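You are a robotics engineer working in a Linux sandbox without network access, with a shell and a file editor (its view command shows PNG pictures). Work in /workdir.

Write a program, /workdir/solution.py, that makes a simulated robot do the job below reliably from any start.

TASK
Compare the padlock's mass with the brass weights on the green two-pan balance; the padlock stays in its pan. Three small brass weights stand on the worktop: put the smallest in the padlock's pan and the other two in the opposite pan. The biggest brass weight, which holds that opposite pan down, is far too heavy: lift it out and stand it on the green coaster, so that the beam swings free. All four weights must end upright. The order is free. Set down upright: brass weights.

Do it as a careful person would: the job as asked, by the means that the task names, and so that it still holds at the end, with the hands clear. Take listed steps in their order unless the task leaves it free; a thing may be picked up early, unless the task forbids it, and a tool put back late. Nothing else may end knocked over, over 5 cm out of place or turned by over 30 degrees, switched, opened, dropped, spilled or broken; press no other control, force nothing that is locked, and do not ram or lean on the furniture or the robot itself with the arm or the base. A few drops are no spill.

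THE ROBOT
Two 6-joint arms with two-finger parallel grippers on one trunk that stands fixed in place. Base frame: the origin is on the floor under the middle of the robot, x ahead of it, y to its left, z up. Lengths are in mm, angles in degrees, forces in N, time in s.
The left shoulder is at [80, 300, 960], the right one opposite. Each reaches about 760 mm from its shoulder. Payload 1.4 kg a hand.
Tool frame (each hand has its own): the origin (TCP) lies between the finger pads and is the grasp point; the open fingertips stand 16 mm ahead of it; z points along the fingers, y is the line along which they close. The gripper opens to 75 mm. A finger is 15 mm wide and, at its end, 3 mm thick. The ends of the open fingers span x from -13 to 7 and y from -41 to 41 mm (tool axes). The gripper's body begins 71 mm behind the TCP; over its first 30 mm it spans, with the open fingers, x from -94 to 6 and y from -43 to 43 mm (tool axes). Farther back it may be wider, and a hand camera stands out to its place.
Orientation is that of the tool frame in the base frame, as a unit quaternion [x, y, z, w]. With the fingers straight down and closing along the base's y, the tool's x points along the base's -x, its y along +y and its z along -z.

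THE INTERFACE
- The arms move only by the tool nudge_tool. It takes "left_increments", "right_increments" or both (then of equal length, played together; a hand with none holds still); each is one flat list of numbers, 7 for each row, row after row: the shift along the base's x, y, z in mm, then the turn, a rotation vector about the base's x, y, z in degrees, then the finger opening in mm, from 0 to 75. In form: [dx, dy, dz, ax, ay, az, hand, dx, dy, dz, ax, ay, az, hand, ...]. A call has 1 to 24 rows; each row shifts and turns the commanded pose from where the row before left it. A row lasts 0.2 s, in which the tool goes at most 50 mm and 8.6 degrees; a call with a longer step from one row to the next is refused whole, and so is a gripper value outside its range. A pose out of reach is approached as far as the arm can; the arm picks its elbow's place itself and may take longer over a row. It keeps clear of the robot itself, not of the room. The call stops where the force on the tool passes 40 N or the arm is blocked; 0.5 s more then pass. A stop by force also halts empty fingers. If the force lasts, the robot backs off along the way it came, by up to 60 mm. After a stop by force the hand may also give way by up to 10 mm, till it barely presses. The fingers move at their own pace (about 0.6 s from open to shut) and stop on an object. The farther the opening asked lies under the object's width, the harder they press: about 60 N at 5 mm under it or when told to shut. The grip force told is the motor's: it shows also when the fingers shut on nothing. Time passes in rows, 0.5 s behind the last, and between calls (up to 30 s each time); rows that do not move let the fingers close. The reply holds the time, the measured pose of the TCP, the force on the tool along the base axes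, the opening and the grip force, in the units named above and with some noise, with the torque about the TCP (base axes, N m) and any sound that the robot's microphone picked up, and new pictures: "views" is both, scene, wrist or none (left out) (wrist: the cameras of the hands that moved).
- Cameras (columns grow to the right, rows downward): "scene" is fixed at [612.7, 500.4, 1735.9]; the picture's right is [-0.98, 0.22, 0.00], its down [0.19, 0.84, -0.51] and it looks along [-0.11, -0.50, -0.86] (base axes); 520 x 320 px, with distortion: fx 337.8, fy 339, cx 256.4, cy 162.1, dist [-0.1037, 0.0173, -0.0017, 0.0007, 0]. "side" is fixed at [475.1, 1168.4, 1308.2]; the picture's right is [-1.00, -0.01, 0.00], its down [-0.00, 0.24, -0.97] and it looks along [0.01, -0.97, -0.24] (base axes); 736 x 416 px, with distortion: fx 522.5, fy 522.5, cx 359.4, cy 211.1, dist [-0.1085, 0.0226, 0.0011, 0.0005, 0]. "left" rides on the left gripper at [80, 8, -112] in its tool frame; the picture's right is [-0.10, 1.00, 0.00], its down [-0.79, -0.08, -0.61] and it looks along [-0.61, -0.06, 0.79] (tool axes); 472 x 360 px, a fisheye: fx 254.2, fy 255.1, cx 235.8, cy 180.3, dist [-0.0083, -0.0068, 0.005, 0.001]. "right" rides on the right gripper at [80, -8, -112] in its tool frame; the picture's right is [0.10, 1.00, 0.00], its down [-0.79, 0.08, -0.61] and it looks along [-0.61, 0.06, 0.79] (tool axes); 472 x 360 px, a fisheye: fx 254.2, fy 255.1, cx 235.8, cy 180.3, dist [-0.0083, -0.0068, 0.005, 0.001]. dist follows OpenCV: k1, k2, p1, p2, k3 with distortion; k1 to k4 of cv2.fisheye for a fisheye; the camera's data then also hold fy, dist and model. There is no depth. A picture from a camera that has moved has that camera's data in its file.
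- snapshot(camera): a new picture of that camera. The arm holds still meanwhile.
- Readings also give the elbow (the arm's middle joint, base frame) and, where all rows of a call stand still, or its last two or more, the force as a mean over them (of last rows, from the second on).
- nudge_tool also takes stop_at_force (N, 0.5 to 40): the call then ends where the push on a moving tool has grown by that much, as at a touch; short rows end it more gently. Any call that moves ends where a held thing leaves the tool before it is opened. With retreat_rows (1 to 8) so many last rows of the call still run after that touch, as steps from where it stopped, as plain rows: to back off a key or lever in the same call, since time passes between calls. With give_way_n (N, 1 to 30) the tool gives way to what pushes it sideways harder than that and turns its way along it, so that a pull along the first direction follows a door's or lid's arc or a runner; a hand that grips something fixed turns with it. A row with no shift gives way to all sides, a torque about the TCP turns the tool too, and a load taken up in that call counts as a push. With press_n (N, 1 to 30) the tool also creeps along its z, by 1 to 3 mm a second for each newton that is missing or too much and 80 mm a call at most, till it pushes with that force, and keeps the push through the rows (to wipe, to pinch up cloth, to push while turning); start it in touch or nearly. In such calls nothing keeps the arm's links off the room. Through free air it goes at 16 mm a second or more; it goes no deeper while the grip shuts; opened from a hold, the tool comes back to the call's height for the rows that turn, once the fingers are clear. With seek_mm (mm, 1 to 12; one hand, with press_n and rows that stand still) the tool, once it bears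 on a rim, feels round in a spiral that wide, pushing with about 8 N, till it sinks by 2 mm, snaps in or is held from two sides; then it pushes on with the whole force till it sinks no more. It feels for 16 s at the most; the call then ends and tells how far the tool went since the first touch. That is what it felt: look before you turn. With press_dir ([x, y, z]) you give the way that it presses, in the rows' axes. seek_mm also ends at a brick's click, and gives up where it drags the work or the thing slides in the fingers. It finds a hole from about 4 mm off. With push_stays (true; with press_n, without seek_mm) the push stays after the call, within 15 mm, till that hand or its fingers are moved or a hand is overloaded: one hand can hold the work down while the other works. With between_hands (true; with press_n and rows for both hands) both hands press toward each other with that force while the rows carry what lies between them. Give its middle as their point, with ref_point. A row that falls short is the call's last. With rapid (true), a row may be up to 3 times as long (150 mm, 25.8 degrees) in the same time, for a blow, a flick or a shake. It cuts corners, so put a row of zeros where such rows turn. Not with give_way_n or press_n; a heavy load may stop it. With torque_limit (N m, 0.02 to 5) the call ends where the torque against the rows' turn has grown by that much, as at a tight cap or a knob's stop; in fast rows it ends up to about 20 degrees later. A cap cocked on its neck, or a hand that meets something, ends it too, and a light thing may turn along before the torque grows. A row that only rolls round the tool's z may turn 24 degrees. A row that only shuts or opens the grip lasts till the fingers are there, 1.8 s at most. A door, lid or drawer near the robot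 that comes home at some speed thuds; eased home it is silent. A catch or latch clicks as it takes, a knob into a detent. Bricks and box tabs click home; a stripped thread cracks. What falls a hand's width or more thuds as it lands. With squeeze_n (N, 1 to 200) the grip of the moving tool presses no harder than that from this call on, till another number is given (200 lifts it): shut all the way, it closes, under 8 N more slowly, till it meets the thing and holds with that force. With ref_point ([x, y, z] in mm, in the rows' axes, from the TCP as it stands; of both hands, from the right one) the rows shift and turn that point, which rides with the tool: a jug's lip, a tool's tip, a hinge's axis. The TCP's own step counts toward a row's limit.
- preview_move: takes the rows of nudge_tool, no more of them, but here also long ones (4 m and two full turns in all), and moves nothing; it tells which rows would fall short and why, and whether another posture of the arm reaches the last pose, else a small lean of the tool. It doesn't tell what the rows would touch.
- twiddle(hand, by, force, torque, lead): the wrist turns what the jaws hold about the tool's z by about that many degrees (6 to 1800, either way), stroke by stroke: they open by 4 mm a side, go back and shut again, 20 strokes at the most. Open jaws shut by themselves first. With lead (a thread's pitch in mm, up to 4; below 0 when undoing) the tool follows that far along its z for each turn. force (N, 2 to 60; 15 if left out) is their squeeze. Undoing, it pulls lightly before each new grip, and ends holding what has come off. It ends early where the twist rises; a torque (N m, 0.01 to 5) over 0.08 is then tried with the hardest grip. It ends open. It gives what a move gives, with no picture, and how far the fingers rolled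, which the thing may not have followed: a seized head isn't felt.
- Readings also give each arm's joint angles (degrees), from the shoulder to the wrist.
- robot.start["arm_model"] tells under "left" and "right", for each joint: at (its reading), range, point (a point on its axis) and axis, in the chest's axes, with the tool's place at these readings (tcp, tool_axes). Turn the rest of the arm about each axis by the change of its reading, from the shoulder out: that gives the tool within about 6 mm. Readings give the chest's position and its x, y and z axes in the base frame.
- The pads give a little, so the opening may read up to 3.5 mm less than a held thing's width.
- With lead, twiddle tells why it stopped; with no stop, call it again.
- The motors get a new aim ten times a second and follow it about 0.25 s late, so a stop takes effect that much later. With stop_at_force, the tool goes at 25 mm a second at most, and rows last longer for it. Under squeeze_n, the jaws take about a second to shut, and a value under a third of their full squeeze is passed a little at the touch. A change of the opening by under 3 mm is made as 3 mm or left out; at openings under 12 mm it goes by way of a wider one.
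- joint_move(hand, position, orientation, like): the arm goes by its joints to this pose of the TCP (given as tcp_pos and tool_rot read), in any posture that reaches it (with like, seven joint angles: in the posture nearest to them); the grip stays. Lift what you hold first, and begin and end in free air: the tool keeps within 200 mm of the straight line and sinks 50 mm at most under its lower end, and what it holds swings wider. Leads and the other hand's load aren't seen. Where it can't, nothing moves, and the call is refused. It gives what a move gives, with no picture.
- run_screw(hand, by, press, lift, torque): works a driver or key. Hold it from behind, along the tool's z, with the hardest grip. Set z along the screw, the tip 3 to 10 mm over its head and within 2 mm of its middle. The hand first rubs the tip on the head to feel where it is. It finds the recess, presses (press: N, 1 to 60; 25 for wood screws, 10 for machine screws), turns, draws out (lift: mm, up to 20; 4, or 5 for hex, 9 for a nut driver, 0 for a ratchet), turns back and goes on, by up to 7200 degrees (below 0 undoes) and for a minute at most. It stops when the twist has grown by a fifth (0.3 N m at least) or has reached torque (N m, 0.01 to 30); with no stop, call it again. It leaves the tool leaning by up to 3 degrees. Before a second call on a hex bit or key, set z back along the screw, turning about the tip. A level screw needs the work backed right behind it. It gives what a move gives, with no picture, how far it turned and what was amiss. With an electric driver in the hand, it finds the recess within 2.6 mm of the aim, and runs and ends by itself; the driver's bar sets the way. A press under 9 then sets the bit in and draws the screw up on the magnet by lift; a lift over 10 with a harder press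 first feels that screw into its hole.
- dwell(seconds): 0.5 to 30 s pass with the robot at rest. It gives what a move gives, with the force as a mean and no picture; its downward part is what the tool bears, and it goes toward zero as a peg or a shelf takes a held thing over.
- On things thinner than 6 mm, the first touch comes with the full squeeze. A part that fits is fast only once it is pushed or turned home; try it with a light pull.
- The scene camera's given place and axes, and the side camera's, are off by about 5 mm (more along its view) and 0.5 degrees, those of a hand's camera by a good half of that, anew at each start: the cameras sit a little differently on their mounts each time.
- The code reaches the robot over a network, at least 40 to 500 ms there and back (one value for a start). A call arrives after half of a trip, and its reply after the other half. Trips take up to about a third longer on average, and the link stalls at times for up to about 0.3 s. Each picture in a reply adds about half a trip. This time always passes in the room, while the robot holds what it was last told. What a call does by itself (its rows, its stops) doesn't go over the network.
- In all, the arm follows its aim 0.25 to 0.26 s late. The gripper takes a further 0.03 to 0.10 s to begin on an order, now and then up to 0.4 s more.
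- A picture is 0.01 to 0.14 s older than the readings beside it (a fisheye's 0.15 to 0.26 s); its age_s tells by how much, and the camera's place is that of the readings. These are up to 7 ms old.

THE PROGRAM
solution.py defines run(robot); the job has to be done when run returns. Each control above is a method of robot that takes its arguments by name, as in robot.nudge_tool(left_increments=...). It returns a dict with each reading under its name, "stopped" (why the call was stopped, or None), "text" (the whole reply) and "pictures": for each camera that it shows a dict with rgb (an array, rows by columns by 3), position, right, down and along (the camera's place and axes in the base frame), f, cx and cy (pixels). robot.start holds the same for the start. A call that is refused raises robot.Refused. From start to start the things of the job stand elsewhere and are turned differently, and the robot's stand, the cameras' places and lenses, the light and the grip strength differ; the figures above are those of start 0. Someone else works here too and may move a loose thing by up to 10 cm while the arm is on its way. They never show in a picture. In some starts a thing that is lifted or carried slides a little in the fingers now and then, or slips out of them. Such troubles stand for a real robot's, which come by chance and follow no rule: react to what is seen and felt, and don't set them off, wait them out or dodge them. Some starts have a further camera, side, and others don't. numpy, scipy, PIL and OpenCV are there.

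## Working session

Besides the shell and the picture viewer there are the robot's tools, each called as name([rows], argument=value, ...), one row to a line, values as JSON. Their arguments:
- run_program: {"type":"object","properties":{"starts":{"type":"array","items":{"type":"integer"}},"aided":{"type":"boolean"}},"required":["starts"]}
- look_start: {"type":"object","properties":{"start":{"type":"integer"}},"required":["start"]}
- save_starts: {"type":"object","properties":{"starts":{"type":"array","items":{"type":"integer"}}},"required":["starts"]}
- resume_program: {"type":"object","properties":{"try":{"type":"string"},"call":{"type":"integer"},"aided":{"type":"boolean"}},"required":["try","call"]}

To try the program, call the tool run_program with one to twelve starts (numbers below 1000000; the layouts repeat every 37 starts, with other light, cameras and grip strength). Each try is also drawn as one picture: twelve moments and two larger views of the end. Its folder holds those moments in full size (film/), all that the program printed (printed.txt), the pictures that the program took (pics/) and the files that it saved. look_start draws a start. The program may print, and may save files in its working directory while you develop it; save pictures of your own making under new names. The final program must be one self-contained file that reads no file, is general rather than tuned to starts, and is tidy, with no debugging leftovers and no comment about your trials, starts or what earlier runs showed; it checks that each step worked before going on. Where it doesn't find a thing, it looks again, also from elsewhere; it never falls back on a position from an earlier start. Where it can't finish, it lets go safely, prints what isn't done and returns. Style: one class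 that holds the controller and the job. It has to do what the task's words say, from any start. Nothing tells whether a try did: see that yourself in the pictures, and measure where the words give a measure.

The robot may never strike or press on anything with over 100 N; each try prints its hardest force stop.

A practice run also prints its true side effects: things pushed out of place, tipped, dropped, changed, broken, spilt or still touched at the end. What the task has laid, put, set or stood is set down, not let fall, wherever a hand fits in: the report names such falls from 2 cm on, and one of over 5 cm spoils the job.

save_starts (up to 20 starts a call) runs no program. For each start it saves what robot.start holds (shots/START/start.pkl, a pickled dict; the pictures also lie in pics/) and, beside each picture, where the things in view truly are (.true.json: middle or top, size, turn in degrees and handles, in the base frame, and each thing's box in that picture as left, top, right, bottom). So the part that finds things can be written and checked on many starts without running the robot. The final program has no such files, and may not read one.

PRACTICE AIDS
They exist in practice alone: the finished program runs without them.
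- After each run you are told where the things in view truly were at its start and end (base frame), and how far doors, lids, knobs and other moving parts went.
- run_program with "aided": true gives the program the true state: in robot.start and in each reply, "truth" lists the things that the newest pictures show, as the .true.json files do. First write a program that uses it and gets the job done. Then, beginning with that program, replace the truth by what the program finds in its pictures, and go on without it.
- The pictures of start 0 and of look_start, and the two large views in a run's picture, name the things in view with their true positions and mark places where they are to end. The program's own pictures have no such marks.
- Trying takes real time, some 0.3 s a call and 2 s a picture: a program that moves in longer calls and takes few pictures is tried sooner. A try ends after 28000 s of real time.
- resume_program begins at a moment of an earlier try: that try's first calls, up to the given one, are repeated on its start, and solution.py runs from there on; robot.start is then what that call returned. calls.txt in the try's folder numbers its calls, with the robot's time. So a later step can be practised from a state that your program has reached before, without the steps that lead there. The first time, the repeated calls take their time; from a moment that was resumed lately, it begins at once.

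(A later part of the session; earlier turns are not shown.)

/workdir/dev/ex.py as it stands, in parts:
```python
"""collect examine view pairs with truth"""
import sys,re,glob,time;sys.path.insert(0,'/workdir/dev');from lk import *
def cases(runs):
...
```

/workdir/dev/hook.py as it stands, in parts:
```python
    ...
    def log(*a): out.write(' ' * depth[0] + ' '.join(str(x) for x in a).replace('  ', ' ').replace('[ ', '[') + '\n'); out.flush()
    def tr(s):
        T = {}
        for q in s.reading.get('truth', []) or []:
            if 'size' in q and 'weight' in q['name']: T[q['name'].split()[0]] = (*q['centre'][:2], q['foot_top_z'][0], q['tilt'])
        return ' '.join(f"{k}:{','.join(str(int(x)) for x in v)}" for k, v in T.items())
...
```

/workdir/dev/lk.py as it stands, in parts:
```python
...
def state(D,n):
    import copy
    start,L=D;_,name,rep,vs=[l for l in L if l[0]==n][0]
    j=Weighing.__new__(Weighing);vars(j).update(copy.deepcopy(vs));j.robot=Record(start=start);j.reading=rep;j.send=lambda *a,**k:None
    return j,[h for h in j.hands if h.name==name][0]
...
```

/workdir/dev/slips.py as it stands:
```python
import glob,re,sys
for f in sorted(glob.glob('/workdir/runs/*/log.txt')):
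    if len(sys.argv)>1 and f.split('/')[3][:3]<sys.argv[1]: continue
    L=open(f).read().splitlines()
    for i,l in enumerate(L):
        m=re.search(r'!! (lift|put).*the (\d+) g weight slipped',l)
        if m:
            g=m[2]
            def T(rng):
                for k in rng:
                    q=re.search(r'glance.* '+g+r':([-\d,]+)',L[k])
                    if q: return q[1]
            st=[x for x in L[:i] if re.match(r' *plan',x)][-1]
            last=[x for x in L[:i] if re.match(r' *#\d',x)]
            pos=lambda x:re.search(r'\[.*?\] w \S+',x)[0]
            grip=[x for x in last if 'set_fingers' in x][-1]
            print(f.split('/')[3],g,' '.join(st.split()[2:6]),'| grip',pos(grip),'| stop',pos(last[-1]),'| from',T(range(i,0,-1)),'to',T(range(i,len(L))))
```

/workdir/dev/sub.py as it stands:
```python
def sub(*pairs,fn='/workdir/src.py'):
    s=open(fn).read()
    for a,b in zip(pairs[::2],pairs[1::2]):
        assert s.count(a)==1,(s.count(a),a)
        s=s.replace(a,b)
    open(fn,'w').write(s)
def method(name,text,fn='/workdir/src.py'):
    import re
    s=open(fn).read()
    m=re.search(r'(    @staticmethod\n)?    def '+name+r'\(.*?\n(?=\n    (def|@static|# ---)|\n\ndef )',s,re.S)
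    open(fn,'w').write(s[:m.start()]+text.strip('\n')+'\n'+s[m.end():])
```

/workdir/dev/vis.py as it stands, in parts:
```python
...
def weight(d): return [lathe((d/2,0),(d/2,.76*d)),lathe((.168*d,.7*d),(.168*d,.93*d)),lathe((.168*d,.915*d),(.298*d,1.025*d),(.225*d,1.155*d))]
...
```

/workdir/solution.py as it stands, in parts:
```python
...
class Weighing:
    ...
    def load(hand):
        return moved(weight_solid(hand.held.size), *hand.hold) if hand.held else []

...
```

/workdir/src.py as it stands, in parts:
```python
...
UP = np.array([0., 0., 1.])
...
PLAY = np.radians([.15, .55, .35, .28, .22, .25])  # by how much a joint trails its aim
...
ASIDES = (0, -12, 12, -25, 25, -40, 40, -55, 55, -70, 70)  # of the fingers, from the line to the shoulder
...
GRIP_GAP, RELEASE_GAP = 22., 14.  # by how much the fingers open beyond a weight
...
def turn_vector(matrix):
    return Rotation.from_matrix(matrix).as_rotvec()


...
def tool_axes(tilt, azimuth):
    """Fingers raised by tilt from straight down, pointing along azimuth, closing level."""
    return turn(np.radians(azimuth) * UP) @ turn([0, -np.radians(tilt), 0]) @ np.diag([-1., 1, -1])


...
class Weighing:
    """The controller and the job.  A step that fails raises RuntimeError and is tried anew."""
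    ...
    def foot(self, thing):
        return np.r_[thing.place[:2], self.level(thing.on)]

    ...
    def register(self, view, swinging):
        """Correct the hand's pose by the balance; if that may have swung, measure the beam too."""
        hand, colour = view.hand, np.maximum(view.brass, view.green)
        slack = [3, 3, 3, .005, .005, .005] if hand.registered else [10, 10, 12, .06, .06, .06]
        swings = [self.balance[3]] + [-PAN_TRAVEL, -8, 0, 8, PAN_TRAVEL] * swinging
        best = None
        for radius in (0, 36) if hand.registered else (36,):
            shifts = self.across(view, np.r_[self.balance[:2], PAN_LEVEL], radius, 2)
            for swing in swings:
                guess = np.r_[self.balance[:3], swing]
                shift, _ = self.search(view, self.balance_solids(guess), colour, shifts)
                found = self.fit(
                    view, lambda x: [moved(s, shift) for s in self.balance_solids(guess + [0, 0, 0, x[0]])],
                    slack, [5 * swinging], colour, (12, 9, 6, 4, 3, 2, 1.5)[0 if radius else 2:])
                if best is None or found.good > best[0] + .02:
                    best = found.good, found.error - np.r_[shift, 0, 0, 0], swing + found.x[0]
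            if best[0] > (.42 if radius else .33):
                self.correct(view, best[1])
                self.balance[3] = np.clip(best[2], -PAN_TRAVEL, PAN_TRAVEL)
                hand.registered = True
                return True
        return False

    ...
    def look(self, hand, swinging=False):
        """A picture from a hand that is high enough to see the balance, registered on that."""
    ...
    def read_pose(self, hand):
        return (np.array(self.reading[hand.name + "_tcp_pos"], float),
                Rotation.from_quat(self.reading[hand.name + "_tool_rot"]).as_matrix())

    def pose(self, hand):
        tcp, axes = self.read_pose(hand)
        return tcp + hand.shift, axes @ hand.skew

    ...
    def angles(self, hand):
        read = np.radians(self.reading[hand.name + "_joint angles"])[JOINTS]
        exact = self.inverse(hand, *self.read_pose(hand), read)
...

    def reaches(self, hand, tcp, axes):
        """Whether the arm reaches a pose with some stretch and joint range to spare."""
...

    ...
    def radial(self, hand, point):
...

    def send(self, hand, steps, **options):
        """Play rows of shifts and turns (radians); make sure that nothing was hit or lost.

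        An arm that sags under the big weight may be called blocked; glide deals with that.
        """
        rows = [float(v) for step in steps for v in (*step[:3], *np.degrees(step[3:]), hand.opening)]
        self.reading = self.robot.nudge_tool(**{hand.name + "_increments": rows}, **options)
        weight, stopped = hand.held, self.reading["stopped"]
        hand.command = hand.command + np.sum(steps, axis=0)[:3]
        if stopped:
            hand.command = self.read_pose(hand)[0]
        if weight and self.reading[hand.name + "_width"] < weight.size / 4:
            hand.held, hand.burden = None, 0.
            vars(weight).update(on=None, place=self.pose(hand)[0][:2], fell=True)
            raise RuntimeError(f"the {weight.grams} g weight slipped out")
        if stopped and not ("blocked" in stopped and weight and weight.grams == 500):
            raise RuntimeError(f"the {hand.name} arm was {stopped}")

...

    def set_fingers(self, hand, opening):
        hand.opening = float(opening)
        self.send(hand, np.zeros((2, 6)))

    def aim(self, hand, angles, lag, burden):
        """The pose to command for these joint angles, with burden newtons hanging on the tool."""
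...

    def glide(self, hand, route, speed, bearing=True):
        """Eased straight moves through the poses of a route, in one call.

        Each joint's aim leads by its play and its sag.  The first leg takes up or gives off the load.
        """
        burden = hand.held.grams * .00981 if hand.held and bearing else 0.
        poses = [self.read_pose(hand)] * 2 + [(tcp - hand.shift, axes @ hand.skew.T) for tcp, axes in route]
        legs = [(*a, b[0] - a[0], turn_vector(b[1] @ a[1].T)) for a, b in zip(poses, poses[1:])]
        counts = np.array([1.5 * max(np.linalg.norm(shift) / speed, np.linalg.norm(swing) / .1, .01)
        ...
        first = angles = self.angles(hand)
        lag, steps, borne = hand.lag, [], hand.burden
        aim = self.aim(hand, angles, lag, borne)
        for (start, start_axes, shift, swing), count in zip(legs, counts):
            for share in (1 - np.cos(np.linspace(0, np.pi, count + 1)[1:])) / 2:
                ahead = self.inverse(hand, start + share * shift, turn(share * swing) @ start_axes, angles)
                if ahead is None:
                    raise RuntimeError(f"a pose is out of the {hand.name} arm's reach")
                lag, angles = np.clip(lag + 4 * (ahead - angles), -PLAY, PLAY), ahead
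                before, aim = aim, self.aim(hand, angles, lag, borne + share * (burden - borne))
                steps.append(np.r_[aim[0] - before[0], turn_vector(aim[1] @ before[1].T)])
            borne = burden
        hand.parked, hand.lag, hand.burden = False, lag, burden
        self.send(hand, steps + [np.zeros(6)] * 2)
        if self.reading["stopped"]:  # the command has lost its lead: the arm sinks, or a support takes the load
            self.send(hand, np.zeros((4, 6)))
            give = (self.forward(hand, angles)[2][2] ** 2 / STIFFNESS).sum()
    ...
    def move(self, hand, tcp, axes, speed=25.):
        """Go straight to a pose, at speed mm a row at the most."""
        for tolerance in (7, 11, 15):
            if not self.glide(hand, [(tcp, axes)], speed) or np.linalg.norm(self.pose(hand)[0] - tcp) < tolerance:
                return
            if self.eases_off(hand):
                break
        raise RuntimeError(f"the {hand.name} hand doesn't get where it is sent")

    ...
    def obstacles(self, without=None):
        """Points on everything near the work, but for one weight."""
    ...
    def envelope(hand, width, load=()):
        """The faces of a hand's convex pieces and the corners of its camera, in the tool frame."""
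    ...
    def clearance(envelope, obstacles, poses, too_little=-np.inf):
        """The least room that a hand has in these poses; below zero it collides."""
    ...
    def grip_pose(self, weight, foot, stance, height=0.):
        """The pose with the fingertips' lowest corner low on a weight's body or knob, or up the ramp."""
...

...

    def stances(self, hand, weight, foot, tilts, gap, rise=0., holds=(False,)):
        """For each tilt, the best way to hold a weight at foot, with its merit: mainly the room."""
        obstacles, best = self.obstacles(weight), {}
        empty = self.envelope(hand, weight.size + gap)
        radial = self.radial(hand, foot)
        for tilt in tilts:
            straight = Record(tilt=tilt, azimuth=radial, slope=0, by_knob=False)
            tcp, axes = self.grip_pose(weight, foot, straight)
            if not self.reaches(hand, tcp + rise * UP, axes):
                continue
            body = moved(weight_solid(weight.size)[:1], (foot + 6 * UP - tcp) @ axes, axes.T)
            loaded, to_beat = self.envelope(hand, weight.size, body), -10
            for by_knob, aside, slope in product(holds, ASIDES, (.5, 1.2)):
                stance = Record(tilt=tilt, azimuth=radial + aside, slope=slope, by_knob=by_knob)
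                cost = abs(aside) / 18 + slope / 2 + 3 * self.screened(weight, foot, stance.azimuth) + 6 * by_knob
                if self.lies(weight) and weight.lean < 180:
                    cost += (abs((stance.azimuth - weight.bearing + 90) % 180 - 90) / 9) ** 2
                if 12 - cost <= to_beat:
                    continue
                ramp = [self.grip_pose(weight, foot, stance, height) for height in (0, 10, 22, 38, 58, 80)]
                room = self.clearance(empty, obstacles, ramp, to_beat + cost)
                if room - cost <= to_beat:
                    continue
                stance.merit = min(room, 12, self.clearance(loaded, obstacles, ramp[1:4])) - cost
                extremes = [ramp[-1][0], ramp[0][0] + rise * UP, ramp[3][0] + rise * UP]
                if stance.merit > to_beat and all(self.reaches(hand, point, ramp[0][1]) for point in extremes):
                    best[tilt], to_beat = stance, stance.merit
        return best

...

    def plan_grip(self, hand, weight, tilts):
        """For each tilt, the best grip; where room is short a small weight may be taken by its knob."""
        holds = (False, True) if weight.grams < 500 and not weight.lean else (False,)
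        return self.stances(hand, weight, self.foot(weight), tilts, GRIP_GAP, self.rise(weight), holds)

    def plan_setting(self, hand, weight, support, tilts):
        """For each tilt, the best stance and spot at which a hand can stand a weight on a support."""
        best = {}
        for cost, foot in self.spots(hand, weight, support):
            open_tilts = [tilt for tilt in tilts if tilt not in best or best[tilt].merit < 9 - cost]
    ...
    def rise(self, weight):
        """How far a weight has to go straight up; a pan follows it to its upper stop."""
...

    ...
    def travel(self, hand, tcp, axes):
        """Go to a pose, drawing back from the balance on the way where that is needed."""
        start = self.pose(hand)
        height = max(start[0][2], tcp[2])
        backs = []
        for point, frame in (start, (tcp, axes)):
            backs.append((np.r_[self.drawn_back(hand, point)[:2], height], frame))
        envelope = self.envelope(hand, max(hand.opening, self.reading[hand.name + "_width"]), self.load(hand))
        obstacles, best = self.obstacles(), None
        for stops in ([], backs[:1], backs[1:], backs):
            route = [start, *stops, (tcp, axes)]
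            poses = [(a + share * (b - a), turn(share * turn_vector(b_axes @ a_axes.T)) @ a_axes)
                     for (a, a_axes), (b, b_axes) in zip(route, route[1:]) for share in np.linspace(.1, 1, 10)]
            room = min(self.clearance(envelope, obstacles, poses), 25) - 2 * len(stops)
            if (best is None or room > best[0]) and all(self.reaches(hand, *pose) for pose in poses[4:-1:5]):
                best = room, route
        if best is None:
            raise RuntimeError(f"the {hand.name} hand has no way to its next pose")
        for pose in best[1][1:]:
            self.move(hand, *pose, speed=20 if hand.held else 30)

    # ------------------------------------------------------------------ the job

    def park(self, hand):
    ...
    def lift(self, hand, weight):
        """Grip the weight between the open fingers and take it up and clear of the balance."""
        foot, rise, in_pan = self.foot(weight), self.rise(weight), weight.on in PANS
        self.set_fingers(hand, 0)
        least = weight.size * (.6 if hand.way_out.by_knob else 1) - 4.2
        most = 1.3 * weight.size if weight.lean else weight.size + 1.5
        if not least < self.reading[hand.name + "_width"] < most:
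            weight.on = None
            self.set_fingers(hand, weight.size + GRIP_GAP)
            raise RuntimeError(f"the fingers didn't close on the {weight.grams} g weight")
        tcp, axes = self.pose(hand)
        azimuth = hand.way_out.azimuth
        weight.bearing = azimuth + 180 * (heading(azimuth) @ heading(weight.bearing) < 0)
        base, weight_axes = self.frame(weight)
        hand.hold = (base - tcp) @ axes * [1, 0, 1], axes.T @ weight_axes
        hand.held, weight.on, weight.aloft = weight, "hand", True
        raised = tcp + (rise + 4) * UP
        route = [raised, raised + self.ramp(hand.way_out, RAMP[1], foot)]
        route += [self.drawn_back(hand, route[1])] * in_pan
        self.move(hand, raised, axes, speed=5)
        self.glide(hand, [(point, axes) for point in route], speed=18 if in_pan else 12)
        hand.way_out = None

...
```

```bash
cd /workdir && sed -i "s/st=\[x for x in L\[:i\] if re.match(r' \*plan',x)\]\[-1\]/st=(['']+[x for x in L[:i] if re.match(r' *plan',x)])[-1]/; s/grip=\[x for x in last if 'set_fingers' in x\]\[-1\]/grip=(last[:1]+[x for x in last if 'set_fingers' in x])[-1]/" dev/slips.py && python3 dev/slips.py; ls runs | tr '\n' ' '
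```

```text
019_start53 100 right t56 az4 sl0.5 | grip [560.3 -268.3 919.7] w 25.0 | stop [533.4 -269.9 1020.8] w 0.0 | from 553,-276,946,0 to 543,-229,900,0
021_start68 100 right t56 az-7 sl0.5 | grip [540.1 -364.9 919.8] w 24.8 | stop [563.3 -319.1 1016. ] w 0.0 | from 520,-349,946,0 to 555,-317,900,0
021_start68 100 right t56 az-3 sl0.5 | grip [560.6 -331.8 920.7] w 24.5 | stop [545.2 -329.2 977.7] w 0.0 | from 555,-317,900,0 to 566,-373,891,125
022_start68 100 right t52 az51 sl0.5 | grip [583.4 -275.2 920.2] w 24.8 | stop [569.1 -276.1 976.3] w 0.0 | from 578,-258,900,0 to None
022_start70 100  | grip [604.1 -227.4 923. ] w 24.8 | stop [589. -229.6 975.3] w 0.0 | from 616,-224,900,0 to 624,-257,900,0
023_start135 100 right t48 az14 sl0.5 | grip [513.2 -191.5 921.8] w 25.1 | stop [516.2 -190.9 976.6] w 0.0 | from 519,-192,900,0 to 517,-197,900,90
023_start68 500 left t40 az-30 sl0.5 | grip [536.8 24.1 927.7] w 43.9 | stop [540.8  22.3 1012.8] w 0.0 | from 527,34,900,0 to 522,37,900,0
023_start96 50 right t48 az25 sl0.5 | grip [614.4 -52.6 917.6] w 19.0 | stop [600.3 -59.7 970.9] w 0.0 | from 599,-22,900,0 to 625,-19,900,180
023_start96 50 right t44 az12 sl1.2 | grip [644.2 -44.3 920.9] w 19.8 | stop [626.2 -49. 959.4] w 0.0 | from 624,-18,900,180 to 606,-18,899,90
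024_start135 50 right t52 az52 sl0.5 | grip [651.8 -171.2 919. ] w 19.1 | stop [640.4 -180.9 960.4] w 0.0 | from 661,-170,900,0 to 779,-188,900,90
024_start70 50 right t56 az32 sl0.5 | grip [531.  5.6 920.3] w 19.0 | stop [535.4  7.7 943. ] w 0.0 | from 534,11,900,0 to 528,7,900,0
003_start0 004_start1 005_start11 005_start17 005_start2 005_start24 005_start3 005_start8 006_start11 006_start3 007_start2 008_start2 009_start41 009_start42 009_start43 009_start44 009_start46 009_start47 010_start42 011_start42 012_start42 013_start41 014_start42 015_start44 016_start42 017_start46 018_start44 019_start49 019_start50 019_start51 019_start52 019_start53 019_start55 019_start56 019_start57 019_start61 019_start73 020_start56 021_start110 021_start68 021_start70 021_start98 022_start68 022_start70 023_start135 023_start147 023_start68 023_start71 023_start87 023_start92 023_start93 023_start96 024_start135 024_start172 024_start59 024_start68 024_start70 024_start96 
```

```bash
cd /workdir && sed -n 128,137p runs/024_start135/calls.txt | cut -c1-200; cat > dev/mkrep.py <<'EOF'
"""mkrep.py RUN first last opening squeeze : raw replay of sends with another grip"""
import sys,pickle,numpy as np
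am,cp,S=pickle.load(open(f'/workdir/runs/{sys.argv[1]}/sends.pkl','rb'))
a,b=int(sys.argv[2]),int(sys.argv[3]);op=float(sys.argv[4]);sq=float(sys.argv[5])
calls=[(n,[round(float(v),4) for s in st for v in (*s[:3],*np.degrees(s[3:]),op)]) for N,n,st,*_ in S if a<=N<=b]
open('/workdir/solution.py','w').write(f'''
CALLS={calls!r}
def run(robot):
    for k,(n,rows) in enumerate(CALLS):
        o=dict(squeeze_n={sq}) if {sq} and k==0 else {{}}
        r=robot.nudge_tool(**{{n+"_increments":rows}},**o)
        print(r["t"],r[n+"_tcp_pos"],r[n+"_width"],r[n+"_finger_force"],r["stopped"])
        if r["stopped"]: break
    r=robot.nudge_tool(**{{n+"_increments":[0,0,0,0,0,0,{op}]*10}},views="both")
    print([(q["name"],q["centre"],q["tilt"]) for q in r["truth"] if "weight" in q["name"] and "size" in q])
''')
EOF
python3 dev/mkrep.py 024_start135 132 134 0 0
```

```text
128 228.0 s nudge_tool
129 229.2 s nudge_tool
130 230.4 s nudge_tool
131 231.2 s nudge_tool
132 232.5 s nudge_tool
133 234.3 s nudge_tool
134 237.2 s nudge_tool
135 240.3 s nudge_tool
136 241.7 s nudge_tool
137 246.2 s nudge_tool
```

resume_program(try="024_start135", call=131, aided=true)

```text
start 135: the program ran to its end; ended at 239 s after 4 calls; force stops 0; side effects: weight tipped; 50 g brass weight was let fall 4 cm into its place; picture: runs/025_start135/film.png
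truly, at the start (base frame, mm): 20 g brass weight middle [534.0, 121.0, 909.0], turned -66.0 degrees; left balance pan top [680.0, 99.0, 1012.0], turned -90.0 degrees; 100 g brass weight middle [527.0, -108.0, 915.0], turned 8.0 degrees; right balance pan top [680.0, -99.0, 980.0], turned -90.0 degrees; 50 g brass weight middle [661.0, -170.0, 912.0], turned 70.0 degrees; 500 g brass weight middle [700.0, -99.0, 1006.0], turned 0.0 degrees; green coaster middle [544.0, 248.0, 902.0], turned -107.0 degrees; dishwasher start button middle [508.0, -212.0, 783.0], slid to -0.0 (shut 0.0, open 2.0); dishwasher power button middle [508.0, 126.0, 783.0], slid to -0.0 (shut 0.0, open 2.0); dishwasher program dial middle [499.0, 67.0, 789.0], turned to -0.0 degrees (shut 0.0, open 240.0); black patterned coffee saucer middle [713.0, 310.0, 908.0], turned 0.0 degrees; black patterned coffee cup middle [720.0, 313.0, 931.0], turned 19.0 degrees; right balance pan middle [680.0, -99.0, 982.0], turned to -9.0 degrees (shut -12.0, open 12.0); left balance pan middle [680.0, 99.0, 1013.0], turned to -9.0 degrees (shut -12.0, open 12.0); padlock middle [695.0, 96.0, 1019.0], turned 0.0 degrees; two-pan balance middle [680.0, 0.0, 967.0], turned -90.0 degrees
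truly, at the end (base frame, mm): 20 g brass weight middle [659.0, 107.0, 989.0], turned -63.0 degrees; left balance pan top [680.0, 99.0, 980.0], turned -90.0 degrees; 100 g brass weight middle [697.0, -118.0, 1027.0], turned 4.0 degrees; right balance pan top [682.0, -98.0, 1012.0], turned -90.0 degrees; 50 g brass weight middle [631.0, -169.0, 910.0], turned -111.0 degrees; 500 g brass weight middle [547.0, 256.0, 931.0], turned 23.0 degrees; green coaster middle [544.0, 248.0, 902.0], turned -107.0 degrees; right balance pan middle [682.0, -98.0, 1013.0], turned to 9.0 degrees (shut -12.0, open 12.0); balance beam middle [681.0, 1.0, 965.0], turned to -9.0 degrees (shut -9.0, open 9.0); two-pan balance middle [681.0, 1.0, 967.0], turned -90.0 degrees; dishwasher start button middle [508.0, -212.0, 783.0], slid to -0.0 (shut 0.0, open 2.0); padlock middle [695.0, 97.0, 988.0], turned 0.0 degrees; left balance pan middle [680.0, 99.0, 982.0], turned to 9.0 degrees (shut -12.0, open 12.0); dishwasher program dial middle [499.0, 67.0, 789.0], turned to -0.0 degrees (shut 0.0, open 240.0); black patterned coffee cup middle [720.0, 313.0, 931.0], turned 19.0 degrees; dishwasher power button middle [508.0, 126.0, 783.0], slid to -0.0 (shut 0.0, open 2.0)
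truly, parts that move: dishwasher start button slides from 0 (shut) to 2 (open) mm: -0 at the start, -0 to -0 on the way, -0 at the end; dishwasher power button slides from 0 (shut) to 2 (open) mm: -0 at the start, -0 to -0 on the way, -0 at the end; dishwasher program dial turns from 0 (shut) to 240 (open) degrees: -0 at the start, -0 to -0 on the way, -0 at the end; right balance pan turns from -12 (shut) to 12 (open) degrees: -9 at the start, -9 to -9 on the way, -9 at the end; left balance pan turns from -12 (shut) to 12 (open) degrees: -9 at the start, -9 to -9 on the way, -9 at the end; balance beam turns from -9 (shut) to 9 (open) degrees: 9 at the start, -9 to 9 on the way, -9 at the end; coffee machine button slides from 0 (shut) to 3 (open) mm: -0 at the start, -0 to -0 on the way, -0 at the end; right balance pan turns from -12 (shut) to 12 (open) degrees: 9 at the start, 9 to 9 on the way, 9 at the end
232.4 [654.3, -169.4, 924.4] 19.1 50.9 None
234.3 [653.9, -166.0, 937.5] 19.1 51.1 None
236.5 [643.3, -179.5, 968.1] 0.0 39.3 stopped in row 9 (right hand): the held thing left the tool; the commanded pose is now the measured one
[('20 g brass weight', [659.0, 107.0, 989.0], 0), ('100 g brass weight', [697.0, -118.0, 1027.0], 0), ('50 g brass weight', [631.0, -169.0, 910.0], 90), ('500 g brass weight', [547.0, 256.0, 931.0], 0)]
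```

```bash
cd /workdir && python3 dev/mkrep.py 024_start135 132 134 16.5 12
```

```text
(no output)
```

resume_program(try="024_start135", call=131, aided=true)

```text
start 135: the program ran to its end; ended at 239 s after 3 calls; force stops 0; side effects: none; picture: runs/026_start135/film.png
truly, at the start (base frame, mm): 20 g brass weight middle [534.0, 121.0, 909.0], turned -66.0 degrees; left balance pan top [680.0, 99.0, 1012.0], turned -90.0 degrees; 100 g brass weight middle [527.0, -108.0, 915.0], turned 8.0 degrees; right balance pan top [680.0, -99.0, 980.0], turned -90.0 degrees; 50 g brass weight middle [661.0, -170.0, 912.0], turned 70.0 degrees; 500 g brass weight middle [700.0, -99.0, 1006.0], turned 0.0 degrees; green coaster middle [544.0, 248.0, 902.0], turned -107.0 degrees; dishwasher start button middle [508.0, -212.0, 783.0], slid to -0.0 (shut 0.0, open 2.0); dishwasher power button middle [508.0, 126.0, 783.0], slid to -0.0 (shut 0.0, open 2.0); dishwasher program dial middle [499.0, 67.0, 789.0], turned to -0.0 degrees (shut 0.0, open 240.0); black patterned coffee saucer middle [713.0, 310.0, 908.0], turned 0.0 degrees; black patterned coffee cup middle [720.0, 313.0, 931.0], turned 19.0 degrees; right balance pan middle [680.0, -99.0, 982.0], turned to -9.0 degrees (shut -12.0, open 12.0); left balance pan middle [680.0, 99.0, 1013.0], turned to -9.0 degrees (shut -12.0, open 12.0); padlock middle [695.0, 96.0, 1019.0], turned 0.0 degrees; two-pan balance middle [680.0, 0.0, 967.0], turned -90.0 degrees
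truly, at the end (base frame, mm): 20 g brass weight middle [659.0, 107.0, 989.0], turned -63.0 degrees; left balance pan top [680.0, 99.0, 980.0], turned -90.0 degrees; 100 g brass weight middle [697.0, -118.0, 1027.0], turned 4.0 degrees; right balance pan top [682.0, -98.0, 1012.0], turned -90.0 degrees; 50 g brass weight middle [660.0, -160.0, 912.0], turned 77.0 degrees; 500 g brass weight middle [547.0, 256.0, 931.0], turned 23.0 degrees; green coaster middle [544.0, 248.0, 902.0], turned -107.0 degrees; right balance pan middle [682.0, -98.0, 1013.0], turned to 9.0 degrees (shut -12.0, open 12.0); two-pan balance middle [681.0, 1.0, 967.0], turned -90.0 degrees; balance beam middle [681.0, 1.0, 965.0], turned to -9.0 degrees (shut -9.0, open 9.0); dishwasher start button middle [508.0, -212.0, 783.0], slid to -0.0 (shut 0.0, open 2.0); padlock middle [695.0, 97.0, 988.0], turned 0.0 degrees; left balance pan middle [680.0, 99.0, 982.0], turned to 9.0 degrees (shut -12.0, open 12.0); dishwasher program dial middle [499.0, 67.0, 789.0], turned to -0.0 degrees (shut 0.0, open 240.0); dishwasher power button middle [508.0, 126.0, 783.0], slid to -0.0 (shut 0.0, open 2.0); black patterned coffee cup middle [720.0, 313.0, 931.0], turned 19.0 degrees
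truly, parts that move: dishwasher start button slides from 0 (shut) to 2 (open) mm: -0 at the start, -0 to -0 on the way, -0 at the end; dishwasher power button slides from 0 (shut) to 2 (open) mm: -0 at the start, -0 to -0 on the way, -0 at the end; dishwasher program dial turns from 0 (shut) to 240 (open) degrees: -0 at the start, -0 to -0 on the way, -0 at the end; right balance pan turns from -12 (shut) to 12 (open) degrees: -9 at the start, -9 to -9 on the way, -9 at the end; left balance pan turns from -12 (shut) to 12 (open) degrees: -9 at the start, -9 to -9 on the way, -9 at the end; right balance pan turns from -12 (shut) to 12 (open) degrees: 2.2 at the start, 2.2 to 2.2 on the way, 2.2 at the end; balance beam turns from -9 (shut) to 9 (open) degrees: -2.2 at the start, -9 to -2.2 on the way, -9 at the end; left balance pan turns from -12 (shut) to 12 (open) degrees: 2.2 at the start, 2.2 to 2.2 on the way, 2.2 at the end
233.7 [653.6, -169.1, 927.3] 19.3 12.9 None
236.0 [654.4, -166.6, 937.3] 18.2 0.0 stopped in row 6 (right hand): the held thing left the tool; the commanded pose is now the measured one
[('20 g brass weight', [659.0, 107.0, 989.0], 0), ('100 g brass weight', [697.0, -118.0, 1027.0], 0), ('50 g brass weight', [660.0, -160.0, 912.0], 0), ('500 g brass weight', [547.0, 256.0, 931.0], 0)]
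```

```bash
cd /workdir && python3 dev/mkrep.py 024_start135 132 134 0 15
```

```text
(no output)
```

resume_program(try="024_start135", call=131, aided=true)

```text
start 135: the program ran to its end; ended at 241 s after 4 calls; force stops 0; side effects: weight is still touched; picture: runs/027_start135/film.png
truly, at the start (base frame, mm): 20 g brass weight middle [534.0, 121.0, 909.0], turned -66.0 degrees; left balance pan top [680.0, 99.0, 1012.0], turned -90.0 degrees; 100 g brass weight middle [527.0, -108.0, 915.0], turned 8.0 degrees; right balance pan top [680.0, -99.0, 980.0], turned -90.0 degrees; 50 g brass weight middle [661.0, -170.0, 912.0], turned 70.0 degrees; 500 g brass weight middle [700.0, -99.0, 1006.0], turned 0.0 degrees; green coaster middle [544.0, 248.0, 902.0], turned -107.0 degrees; dishwasher start button middle [508.0, -212.0, 783.0], slid to -0.0 (shut 0.0, open 2.0); dishwasher power button middle [508.0, 126.0, 783.0], slid to -0.0 (shut 0.0, open 2.0); dishwasher program dial middle [499.0, 67.0, 789.0], turned to -0.0 degrees (shut 0.0, open 240.0); black patterned coffee saucer middle [713.0, 310.0, 908.0], turned 0.0 degrees; black patterned coffee cup middle [720.0, 313.0, 931.0], turned 19.0 degrees; right balance pan middle [680.0, -99.0, 982.0], turned to -9.0 degrees (shut -12.0, open 12.0); left balance pan middle [680.0, 99.0, 1013.0], turned to -9.0 degrees (shut -12.0, open 12.0); padlock middle [695.0, 96.0, 1019.0], turned 0.0 degrees; two-pan balance middle [680.0, 0.0, 967.0], turned -90.0 degrees
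truly, at the end (base frame, mm): 20 g brass weight middle [659.0, 107.0, 989.0], turned -63.0 degrees; left balance pan top [680.0, 99.0, 980.0], turned -90.0 degrees; 100 g brass weight middle [697.0, -118.0, 1027.0], turned 4.0 degrees; right balance pan top [682.0, -98.0, 1012.0], turned -90.0 degrees; 50 g brass weight middle [645.0, -174.0, 952.0], turned 70.0 degrees; 500 g brass weight middle [547.0, 256.0, 931.0], turned 23.0 degrees; green coaster middle [544.0, 248.0, 902.0], turned -107.0 degrees; right balance pan middle [682.0, -98.0, 1013.0], turned to 9.0 degrees (shut -12.0, open 12.0); balance beam middle [681.0, 1.0, 965.0], turned to -9.0 degrees (shut -9.0, open 9.0); two-pan balance middle [681.0, 1.0, 967.0], turned -90.0 degrees; dishwasher start button middle [508.0, -212.0, 783.0], slid to -0.0 (shut 0.0, open 2.0); padlock middle [695.0, 97.0, 988.0], turned 0.0 degrees; left balance pan middle [680.0, 99.0, 982.0], turned to 9.0 degrees (shut -12.0, open 12.0); dishwasher program dial middle [499.0, 67.0, 789.0], turned to -0.0 degrees (shut 0.0, open 240.0); black patterned coffee cup middle [720.0, 313.0, 931.0], turned 19.0 degrees; dishwasher power button middle [508.0, 126.0, 783.0], slid to -0.0 (shut 0.0, open 2.0)
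truly, parts that move: dishwasher start button slides from 0 (shut) to 2 (open) mm: -0 at the start, -0 to -0 on the way, -0 at the end; dishwasher power button slides from 0 (shut) to 2 (open) mm: -0 at the start, -0 to -0 on the way, -0 at the end; dishwasher program dial turns from 0 (shut) to 240 (open) degrees: -0 at the start, -0 to -0 on the way, -0 at the end; right balance pan turns from -12 (shut) to 12 (open) degrees: -9 at the start, -9 to -9 on the way, -9 at the end; left balance pan turns from -12 (shut) to 12 (open) degrees: -9 at the start, -9 to -9 on the way, -9 at the end; right balance pan turns from -12 (shut) to 12 (open) degrees: 2.2 at the start, 2.2 to 2.2 on the way, 2.2 at the end; balance beam turns from -9 (shut) to 9 (open) degrees: -2.2 at the start, -9 to -2.2 on the way, -9 at the end; left balance pan turns from -12 (shut) to 12 (open) degrees: 2.2 at the start, 2.2 to 2.2 on the way, 2.2 at the end
233.8 [653.6, -169.1, 927.3] 19.3 12.8 None
235.6 [654.4, -166.4, 937.6] 19.3 12.6 None
238.0 [643.1, -179.4, 967.7] 19.3 12.6 None
[('20 g brass weight', [659.0, 107.0, 989.0], 0), ('100 g brass weight', [697.0, -118.0, 1027.0], 0), ('50 g brass weight', [645.0, -174.0, 952.0], 0), ('500 g brass weight', [547.0, 256.0, 931.0], 0)]
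```

```bash
cd /workdir && cat > dev/off7.py <<'EOF'
import sys,pickle,json,glob,time,numpy as np
sys.path.insert(0,'.');from src import *
np.set_printoptions(precision=0,suppress=True,linewidth=170)
r=Record(start=pickle.load(open(f'shots/24/start.pkl','rb')));j=Weighing(r)
j.balance=np.r_[680,0,0,-16.];j.coaster=np.array([544,248.])
w=j.weights[3];w.on='worktop';w.place=np.array([661,-170.]);h=j.hands[1];foot=j.foot(w)
ob=j.obstacles(w);env=j.envelope(h,w.size+22);rad=j.radial(h,foot)
for knob in (False,True):
  for tilt in (48,52,56,60):
    o=f'{knob} t{tilt}: '
    for aside in (12,25,40,48,55,62,70):
        st=Record(tilt=tilt,azimuth=rad+aside,slope=.5,by_knob=knob)
        ramp=[j.grip_pose(w,foot,st,x) for x in (0,10,22,38,58,80)]
        tcp,axes=ramp[0];cam=(env.camera@axes.T+tcp)[:,2].min()-900
        e2=Record(**{**vars(env),'camera':env.camera*0})
        o+=f'{aside}:{j.clearance(e2,ob,[(t+0*UP,a) for t,a in ramp]):.0f}{"" if j.reaches(h,*ramp[0]) else "x"}{"" if j.reaches(h,*ramp[-1]) else "X"} '
    print(o,'cam',round(cam))
for tilt in (44,48,52,56,60):
    print(tilt,max(d for d in range(600,800,4) if j.reaches(h,np.array([80+d,-300,920.]),tool_axes(tilt,0))))
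EOF
python3 dev/off7.py
```

```text
False t48: 12:-7 25:-4 40:-4X 48:-3xX 55:-0xX 62:3xX 70:-0xX  cam 19
False t52: 12:-4 25:-4 40:1 48:4X 55:7xX 62:9xX 70:7xX  cam 8
False t56: 12:-3 25:2 40:7 48:11X 55:13xX 62:14xX 70:14xX  cam -3
False t60: 12:3 25:9 40:8 48:12 55:13X 62:13xX 70:13xX  cam -14
True t48: 12:-6 25:-4 40:-5X 48:-4xX 55:-1xX 62:2xX 70:-1xX  cam 32
True t52: 12:-5 25:-4 40:-1 48:3xX 55:5xX 62:7xX 70:5xX  cam 21
True t56: 12:-3 25:0 40:7 48:9X 55:11xX 62:11xX 70:11xX  cam 10
True t60: 12:-1 25:6 40:7 48:10 55:13xX 62:12xX 70:16xX  cam -1
44 616
48 632
52 648
56 664
60 680
```

```bash
cd /workdir && cat > /tmp/e3.py <<'EOF'
import sys; sys.path.insert(0,'/workdir/dev')
from sub import *
sub('''rise=0., holds=(False,)):''','''rise=0., by_knob=False):''',
'''            for by_knob, aside, slope in product(holds, ASIDES, (.5, 1.2)):''','''            for aside, slope in product(ASIDES, (.5, 1.2)):''',
'''slope=0, by_knob=False)''','''slope=0, by_knob=by_knob)''',
'''stance.azimuth) + 6 * by_knob''','''stance.azimuth) + 2 * by_knob''')
method('plan_grip','''
    def plan_grip(self, hand, weight, tilts):
        """For each tilt, the best grip; where room is very short a small weight is taken by its knob."""
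        for by_knob in (False, True):
            grips = self.stances(hand, weight, self.foot(weight), tilts, GRIP_GAP, self.rise(weight), by_knob)
            if weight.lean or weight.grams == 500 or any(grip.merit > 3 for grip in grips.values()):
                break
        return grips
''')
# command belief
sub('''        if stopped:
            hand.command = self.read_pose(hand)[0]
''','''        if stopped:  # the command isn't known again until the hand has travelled freely
            hand.command = np.full(3, np.nan)
''',
'''            self.move(hand, *pose, speed=20 if hand.held else 30)
''','''            self.move(hand, *pose, speed=20 if hand.held else 30)
        if not hand.held:
            hand.command = self.aim(hand, self.angles(hand), hand.lag, 0)[0]
''',
# gentler corrections
'''    def glide(self, hand, route, speed, bearing=True):''','''    def glide(self, hand, route, speed, bearing=True, lead=4.):''',
'''np.clip(lag + 4 * (ahead - angles), -PLAY, PLAY)''','''np.clip(lag + lead * (ahead - angles), -PLAY, PLAY)''',
'''        for tolerance in (7, 11, 15):
            if not self.glide(hand, [(tcp, axes)], speed) or np.linalg.norm(self.pose(hand)[0] - tcp) < tolerance:
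                return
''','''        for tolerance, lead in ((7, 4), (11, .7), (15, .7)):
            halted = not self.glide(hand, [(tcp, axes)], speed, lead=lead)
            if halted or np.linalg.norm(self.pose(hand)[0] - tcp) < tolerance:
                return
''',
# third registration stage
'''        slack = [3, 3, 3, .005, .005, .005] if hand.registered else [10, 10, 12, .06, .06, .06]
''','''        tight, wide = [3, 3, 3, .005, .005, .005], [10, 10, 12, .06, .06, .06]
''',
'''        for radius in (0, 36) if hand.registered else (36,):
''','''        for radius, slack in [(0, tight), (36, tight)] * hand.registered + [(36, wide)]:
''',
# gentle grip
'''    def set_fingers(self, hand, opening):
        hand.opening = float(opening)
        self.send(hand, np.zeros((2, 6)))
''','''    def set_fingers(self, hand, opening, squeeze=200):
        hand.opening = float(opening)
        self.send(hand, np.zeros((2, 6)), squeeze_n=squeeze)
''',
'''        self.set_fingers(hand, 0)
''','''        self.set_fingers(hand, 0, squeeze=14 + weight.grams / 16)
''')
EOF
python3 /tmp/e3.py && python3 dev/off4.py 22 24 31 36 && cat > dev/off8.py <<'EOF'
"""re-run the looks that were not registered"""
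import sys,re,glob
sys.path.insert(0,'/workdir/dev');from lk import *
for run in sys.argv[1:]:
    txt=open(f'/workdir/runs/{run}/log.txt').read()
    ns=[int(m) for m in re.findall(r'look #(\d+) . False',txt)]
    if not ns: continue
    D=load(run)
    for n in ns:
        j,h=state(D,n)
        if j.balance is None: continue
        j.anchored=True;s0,k0=h.shift.copy(),np.degrees(turn_vector(h.skew))
        goods=[];f=j.fit
        def fit(*a,**k): r=f(*a,**k);goods.append(round(r.good,2));return r
        j.fit=fit
        v=j.look(h,False)
        print(run,n,h.name[0],v.registered,goods,s0,'>',h.shift,k0,'>',np.degrees(turn_vector(h.skew)))
EOF
python3 dev/off8.py $(ls runs | grep -E '^02[34]')
```

```text
22 |500r t76 m10>c t80 m10 |20l t52 m5>l t52 m8 |100r t48 m12>r t60 m9 |50r t48 m12>r t52 m10 8s
24 |500r t72 m10>c t72 m11 |20l t56 m12>l t56 m9 |100r t56 m12>r t60 m9 |50r t56 m2K>r t56 m10 7s
31 |500r t76 m10>c t76 m9 |20l t48 m8>l t56 m8 |100r t56 m12>r t56 m9 |50r t56 m12>r t56 m11 8s
36 |500r t64 m11>c t64 m12 |20r t56 m1K>l t64 m5 |100r t52 m9>r t56 m9 |50r t56 m12>r t56 m11 9s
023_start135 27 r False [np.float32(0.17), np.float32(0.37), np.float32(0.36)] [-5.   2.2 -3.4] > [-5.   2.2 -3.4] [ 1.2  1.5 -0.9] > [ 1.2  1.5 -0.9]
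023_start135 138 l True [np.float32(0.06), np.float32(0.3), np.float32(0.5)] [ -3.2   8.5 -10.1] > [-8.3  9.6  0.3] [-0.5  2.1 -2.7] > [-0.   1.9 -4.4]
023_start135 140 l False [np.float32(0.0), np.float32(0.0), np.float32(0.0)] [ -3.2   8.5 -10.1] > [ -3.2   8.5 -10.1] [-0.5  2.1 -2.7] > [-0.5  2.1 -2.7]
023_start135 223 l False [np.float32(0.0), np.float32(0.0), np.float32(0.0)] [-4.1  7.7  6.8] > [-4.1  7.7  6.8] [ 0.2  1.9 -2.4] > [ 0.2  1.9 -2.4]
023_start135 226 l True [np.float32(0.12), np.float32(0.38), np.float32(0.46)] [-4.1  7.7  6.8] > [ -0.2   5.  -14.9] [ 0.2  1.9 -2.4] > [ 0.8  0.4 -3.4]
023_start135 235 l False [np.float32(0.0), np.float32(0.0), np.float32(0.0)] [-4.7  8.3  6.2] > [-4.7  8.3  6.2] [ 0.1  1.8 -2.4] > [ 0.1  1.8 -2.4]
023_start135 238 l True [np.float32(0.09), np.float32(0.38), np.float32(0.44)] [-4.7  8.3  6.2] > [ -2.2   3.8 -14.6] [ 0.1  1.8 -2.4] > [ 0.6  0.2 -3.4]
023_start135 247 l False [np.float32(0.0), np.float32(0.0), np.float32(0.0)] [-3.7  9.2  5.9] > [-3.7  9.2  5.9] [ 0.3  1.8 -2.4] > [ 0.3  1.8 -2.4]
023_start135 250 l True [np.float32(0.12), np.float32(0.4), np.float32(0.43)] [-3.7  9.2  5.9] > [ 0.3 15.7 -4.1] [ 0.3  1.8 -2.4] > [ 0.5  3.3 -1.6]
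023_start135 259 l False [np.float32(0.0), np.float32(0.0), np.float32(0.0)] [-4.6  8.   6.7] > [-4.6  8.   6.7] [ 0.1  1.8 -2.4] > [ 0.1  1.8 -2.4]
023_start135 262 l True [np.float32(0.13), np.float32(0.39), np.float32(0.47)] [-4.6  8.   6.7] > [ -2.    7.3 -16.5] [ 0.1  1.8 -2.4] > [ 0.9  0.2 -3.6]
023_start135 319 l False [np.float32(0.0), np.float32(0.0), np.float32(0.0)] [-2.5 10.   6.8] > [-2.5 10.   6.8] [ 0.3  1.9 -2. ] > [ 0.3  1.9 -2. ]
023_start135 347 l True [np.float32(0.31), np.float32(0.33), np.float32(0.48)] [-0.4  8.   2.4] > [-1.7  8.5 -1.2] [ 0.   2.2 -1.9] > [ 1.3  2.1 -3.3]
023_start135 349 l False [np.float32(0.0), np.float32(0.0), np.float32(0.0)] [-0.4  8.   2.4] > [-0.4  8.   2.4] [ 0.   2.2 -1.9] > [ 0.   2.2 -1.9]
023_start135 366 l False [np.float32(0.32), np.float32(0.33), np.float32(0.32)] [ 0.4  8.6 -0.4] > [ 0.4  8.6 -0.4] [-0.1  2.2 -1.9] > [-0.1  2.2 -1.9]
023_start135 379 l True [np.float32(0.32), np.float32(0.34), np.float32(0.45)] [ 0.4  8.6 -0.4] > [-2.5  8.3  2.8] [-0.1  2.2 -1.9] > [ 0.6  2.6 -3.5]
023_start135 381 l False [np.float32(0.0), np.float32(0.0), np.float32(0.0)] [ 0.4  8.6 -0.4] > [ 0.4  8.6 -0.4] [-0.1  2.2 -1.9] > [-0.1  2.2 -1.9]
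023_start147 27 r True [np.float32(0.08), np.float32(0.32), np.float32(0.43)] [-6.3 -8.1  8.5] > [-3.7 -4.6  2. ] [ 2.3 -1.8  0.1] > [ 2.  -0.1 -0.3]
023_start93 81 l True [np.float32(0.3), np.float32(0.3), np.float32(0.52)] [ 2.7 -1.7  9.5] > [ 3.4  5.8 10.8] [ 1.3 -3.1 -1.7] > [-0.5 -2.5 -0.9]
023_start93 83 l True [np.float32(0.29), np.float32(0.25), np.float32(0.5)] [ 2.7 -1.7  9.5] > [ 5.  -0.3 10. ] [ 1.3 -3.1 -1.7] > [ 2.3 -2.1 -2.7]
023_start96 57 l True [np.float32(0.08), np.float32(0.41), np.float32(0.48)] [ 16.  -16.2  -6. ] > [ 19.1 -15.9 -10.2] [-1.1  3.8  1.4] > [-0.5  5.1  0.6]
023_start96 280 r True [np.float32(0.28), np.float32(0.29), np.float32(0.56)] [ 16.1 -28.4  -3.1] > [ -5.6 -17.2  -2.6] [ 0.8  1.7 -2.3] > [5.7 1.8 2.7]
023_start96 300 r False [np.float32(0.21), np.float32(0.41), np.float32(0.38)] [ 16.1 -28.4  -4.8] > [ 16.1 -28.4  -4.8] [ 0.8  1.7 -2.3] > [ 0.8  1.7 -2.3]
023_start96 305 r True [np.float32(0.22), np.float32(0.27), np.float32(0.54)] [ 15.1 -27.7  -6.7] > [ -4.8 -20.2  -2.8] [ 0.1  1.2 -1.7] > [5.6 1.8 2.7]
023_start96 319 r True [np.float32(0.23), np.float32(0.25), np.float32(0.56)] [ 11.7 -32.5  -5.8] > [ -4.4 -20.3  -2.6] [ 0.2  1.1 -1.2] > [5.6 1.7 2.7]
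023_start96 334 l False [np.float32(0.08), np.float32(0.34), np.float32(0.41)] [16.5  2.7 -3.1] > [16.5  2.7 -3.1] [2.9 3.3 8.1] > [2.9 3.3 8.1]
023_start96 347 r True [np.float32(0.25), np.float32(0.2), np.float32(0.55)] [  9.7 -31.7  -5.6] > [ -4.6 -20.9  -2.8] [ 0.4  1.1 -0.8] > [5.6 1.8 2.8]
024_start135 27 r False [np.float32(0.13), np.float32(0.37), np.float32(0.1)] [-1.9 -6.3 -3.7] > [-1.9 -6.3 -3.7] [ 1.3  1.5 -1. ] > [ 1.3  1.5 -1. ]
024_start172 27 r False [np.float32(0.19), np.float32(0.42), np.float32(0.41)] [-1.5 -5.7 -2.7] > [-1.5 -5.7 -2.7] [ 1.8  1.1 -1.3] > [ 1.8  1.1 -1.3]
024_start59 46 l True [np.float32(0.05), np.float32(0.36), np.float32(0.44)] [-1.9 -2.9 -3.3] > [  5.9   2.4 -14.1] [-0.3  3.9  1.4] > [-0.2  4.8  1. ]
024_start59 53 l True [np.float32(0.15), np.float32(0.3), np.float32(0.45)] [-2.4 -2.6 -3. ] > [  5.3   0.9 -15.5] [-0.3  3.7  1.3] > [-0.4  4.6  1. ]
024_start59 87 l True [np.float32(0.17), np.float32(0.36), np.float32(0.52)] [-1.7  0.2 -8.3] > [  4.2   0.9 -11.4] [0.4 4.1 1.2] > [-1.2  3.9  3.2]
024_start70 28 r True [np.float32(0.16), np.float32(0.37), np.float32(0.43)] [  2.3  -4.2 -12.3] > [ -7.9   2.3 -20.1] [ 2.5  2.8 -5.9] > [ 2.8  3.1 -6.1]
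024_start70 46 l True [np.float32(0.19), np.float32(0.38), np.float32(0.44)] [-1.  -2.1  0.9] > [-10.4   2.8 -33.3] [-2.9  2.  -0.6] > [-5.1 -6.7  2.3]
024_start70 220 l True [np.float32(0.1), np.float32(0.32), np.float32(0.42)] [-2.7 -2.8 -1.6] > [ 2.3  2.8 -7.1] [-3.1  1.5 -0.7] > [-1.7  3.1 -1.6]
```

```bash
cd /workdir && cat > /tmp/e4.py <<'EOF'
import sys; sys.path.insert(0,'/workdir/dev')
from sub import *
sub('''        tight, wide = [3, 3, 3, .005, .005, .005], [10, 10, 12, .06, .06, .06]
''','''        stages = [(0, 3, .005), (36, 3, .005), (24, 5, .02)] if hand.registered else [(36, 11, .06)]
''',
'''        for radius, slack in [(0, tight), (36, tight)] * hand.registered + [(36, wide)]:
''','''        for radius, *slack in stages:  # how far to search, and the pose error to allow in mm and radians
''',
'''                    slack, [5 * swinging], colour, (12''','''                    np.repeat(slack, 3), [5 * swinging], colour, (12''')
EOF
python3 /tmp/e4.py; sed -i 's/goods.append(round(r.good,2))/goods.append(round(float(r.good),2))/' dev/off8.py; python3 dev/off8.py $(ls runs | grep -E '^02[34]') | grep -v '0.0, 0.0'; python3 dev/lk.py 024_start70 3 1 None 28 46 220
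```

```text
023_start135 27 r False [0.17, 0.37, 0.35] [-5.   2.2 -3.4] > [-5.   2.2 -3.4] [ 1.2  1.5 -0.9] > [ 1.2  1.5 -0.9]
023_start135 138 l True [0.06, 0.3, 0.5] [ -3.2   8.5 -10.1] > [-7.6  9.6  0.7] [-0.5  2.1 -2.7] > [ 0.   2.  -4.3]
023_start135 226 l True [0.12, 0.38, 0.44] [-4.1  7.7  6.8] > [ -0.6   6.2 -10.3] [ 0.2  1.9 -2.4] > [ 0.4  1.4 -2.7]
023_start135 238 l True [0.09, 0.38, 0.46] [-4.7  8.3  6.2] > [-3.6  5.5 -9.5] [ 0.1  1.8 -2.4] > [ 0.4  1.1 -2.5]
023_start135 250 l False [0.12, 0.4, 0.42] [-3.7  9.2  5.9] > [-3.7  9.2  5.9] [ 0.3  1.8 -2.4] > [ 0.3  1.8 -2.4]
023_start135 262 l False [0.13, 0.39, 0.41] [-4.6  8.   6.7] > [-4.6  8.   6.7] [ 0.1  1.8 -2.4] > [ 0.1  1.8 -2.4]
023_start135 347 l True [0.31, 0.33, 0.49] [-0.4  8.   2.4] > [-3.5  7.8  1.4] [ 0.   2.2 -1.9] > [ 1.   2.5 -3.4]
023_start135 366 l False [0.32, 0.33, 0.32] [ 0.4  8.6 -0.4] > [ 0.4  8.6 -0.4] [-0.1  2.2 -1.9] > [-0.1  2.2 -1.9]
023_start135 379 l True [0.32, 0.34, 0.45] [ 0.4  8.6 -0.4] > [-1.9  9.2  3.8] [-0.1  2.2 -1.9] > [ 0.7  2.6 -3.3]
023_start147 27 r True [0.08, 0.32, 0.42] [-6.3 -8.1  8.5] > [-4.  -4.9  2.1] [ 2.3 -1.8  0.1] > [ 1.9 -0.2 -0.3]
023_start93 81 l True [0.3, 0.3, 0.52] [ 2.7 -1.7  9.5] > [ 3.3  5.4 10.6] [ 1.3 -3.1 -1.7] > [-0.5 -2.5 -0.9]
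023_start93 83 l True [0.29, 0.25, 0.5] [ 2.7 -1.7  9.5] > [ 4.6 -0.8 10.2] [ 1.3 -3.1 -1.7] > [ 2.2 -2.1 -2.8]
023_start96 57 l True [0.08, 0.41, 0.46] [ 16.  -16.2  -6. ] > [ 19.6 -14.6 -14. ] [-1.1  3.8  1.4] > [-0.4  4.2  1.3]
023_start96 280 r True [0.28, 0.29, 0.53] [ 16.1 -28.4  -3.1] > [ -4.7 -21.8  -1.9] [ 0.8  1.7 -2.3] > [4.8 2.1 2.1]
023_start96 300 r False [0.21, 0.41, 0.41] [ 16.1 -28.4  -4.8] > [ 16.1 -28.4  -4.8] [ 0.8  1.7 -2.3] > [ 0.8  1.7 -2.3]
023_start96 305 r True [0.22, 0.27, 0.53] [ 15.1 -27.7  -6.7] > [ -4.3 -22.   -2.4] [ 0.1  1.2 -1.7] > [5.1 1.9 2.5]
023_start96 319 r True [0.23, 0.25, 0.55] [ 11.7 -32.5  -5.8] > [ -3.7 -22.7  -2.1] [ 0.2  1.1 -1.2] > [5.  1.9 2.4]
023_start96 334 l False [0.08, 0.34, 0.4] [16.5  2.7 -3.1] > [16.5  2.7 -3.1] [2.9 3.3 8.1] > [2.9 3.3 8.1]
023_start96 347 r True [0.25, 0.2, 0.54] [  9.7 -31.7  -5.6] > [ -4.1 -22.5  -2.5] [ 0.4  1.1 -0.8] > [5.2 1.9 2.6]
024_start135 27 r False [0.13, 0.37, 0.41] [-1.9 -6.3 -3.7] > [-1.9 -6.3 -3.7] [ 1.3  1.5 -1. ] > [ 1.3  1.5 -1. ]
024_start172 27 r False [0.19, 0.42, 0.37] [-1.5 -5.7 -2.7] > [-1.5 -5.7 -2.7] [ 1.8  1.1 -1.3] > [ 1.8  1.1 -1.3]
024_start59 46 l True [0.05, 0.36, 0.44] [-1.9 -2.9 -3.3] > [  5.3   3.6 -14.4] [-0.3  3.9  1.4] > [0.  4.6 1.2]
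024_start59 53 l False [0.15, 0.3, 0.38] [-2.4 -2.6 -3. ] > [-2.4 -2.6 -3. ] [-0.3  3.7  1.3] > [-0.3  3.7  1.3]
024_start59 87 l True [0.17, 0.36, 0.53] [-1.7  0.2 -8.3] > [  4.5   1.6 -11.8] [0.4 4.1 1.2] > [-1.   3.8  3.2]
024_start70 28 r False [0.16, 0.37, 0.4] [  2.3  -4.2 -12.3] > [  2.3  -4.2 -12.3] [ 2.5  2.8 -5.9] > [ 2.5  2.8 -5.9]
024_start70 46 l False [0.19, 0.38, 0.18] [-1.  -2.1  0.9] > [-1.  -2.1  0.9] [-2.9  2.  -0.6] > [-2.9  2.  -0.6]
024_start70 220 l False [0.1, 0.32, 0.42] [-2.7 -2.8 -1.6] > [-2.7 -2.8 -1.6] [-3.1  1.5 -0.7] > [-3.1  1.5 -0.7]
```

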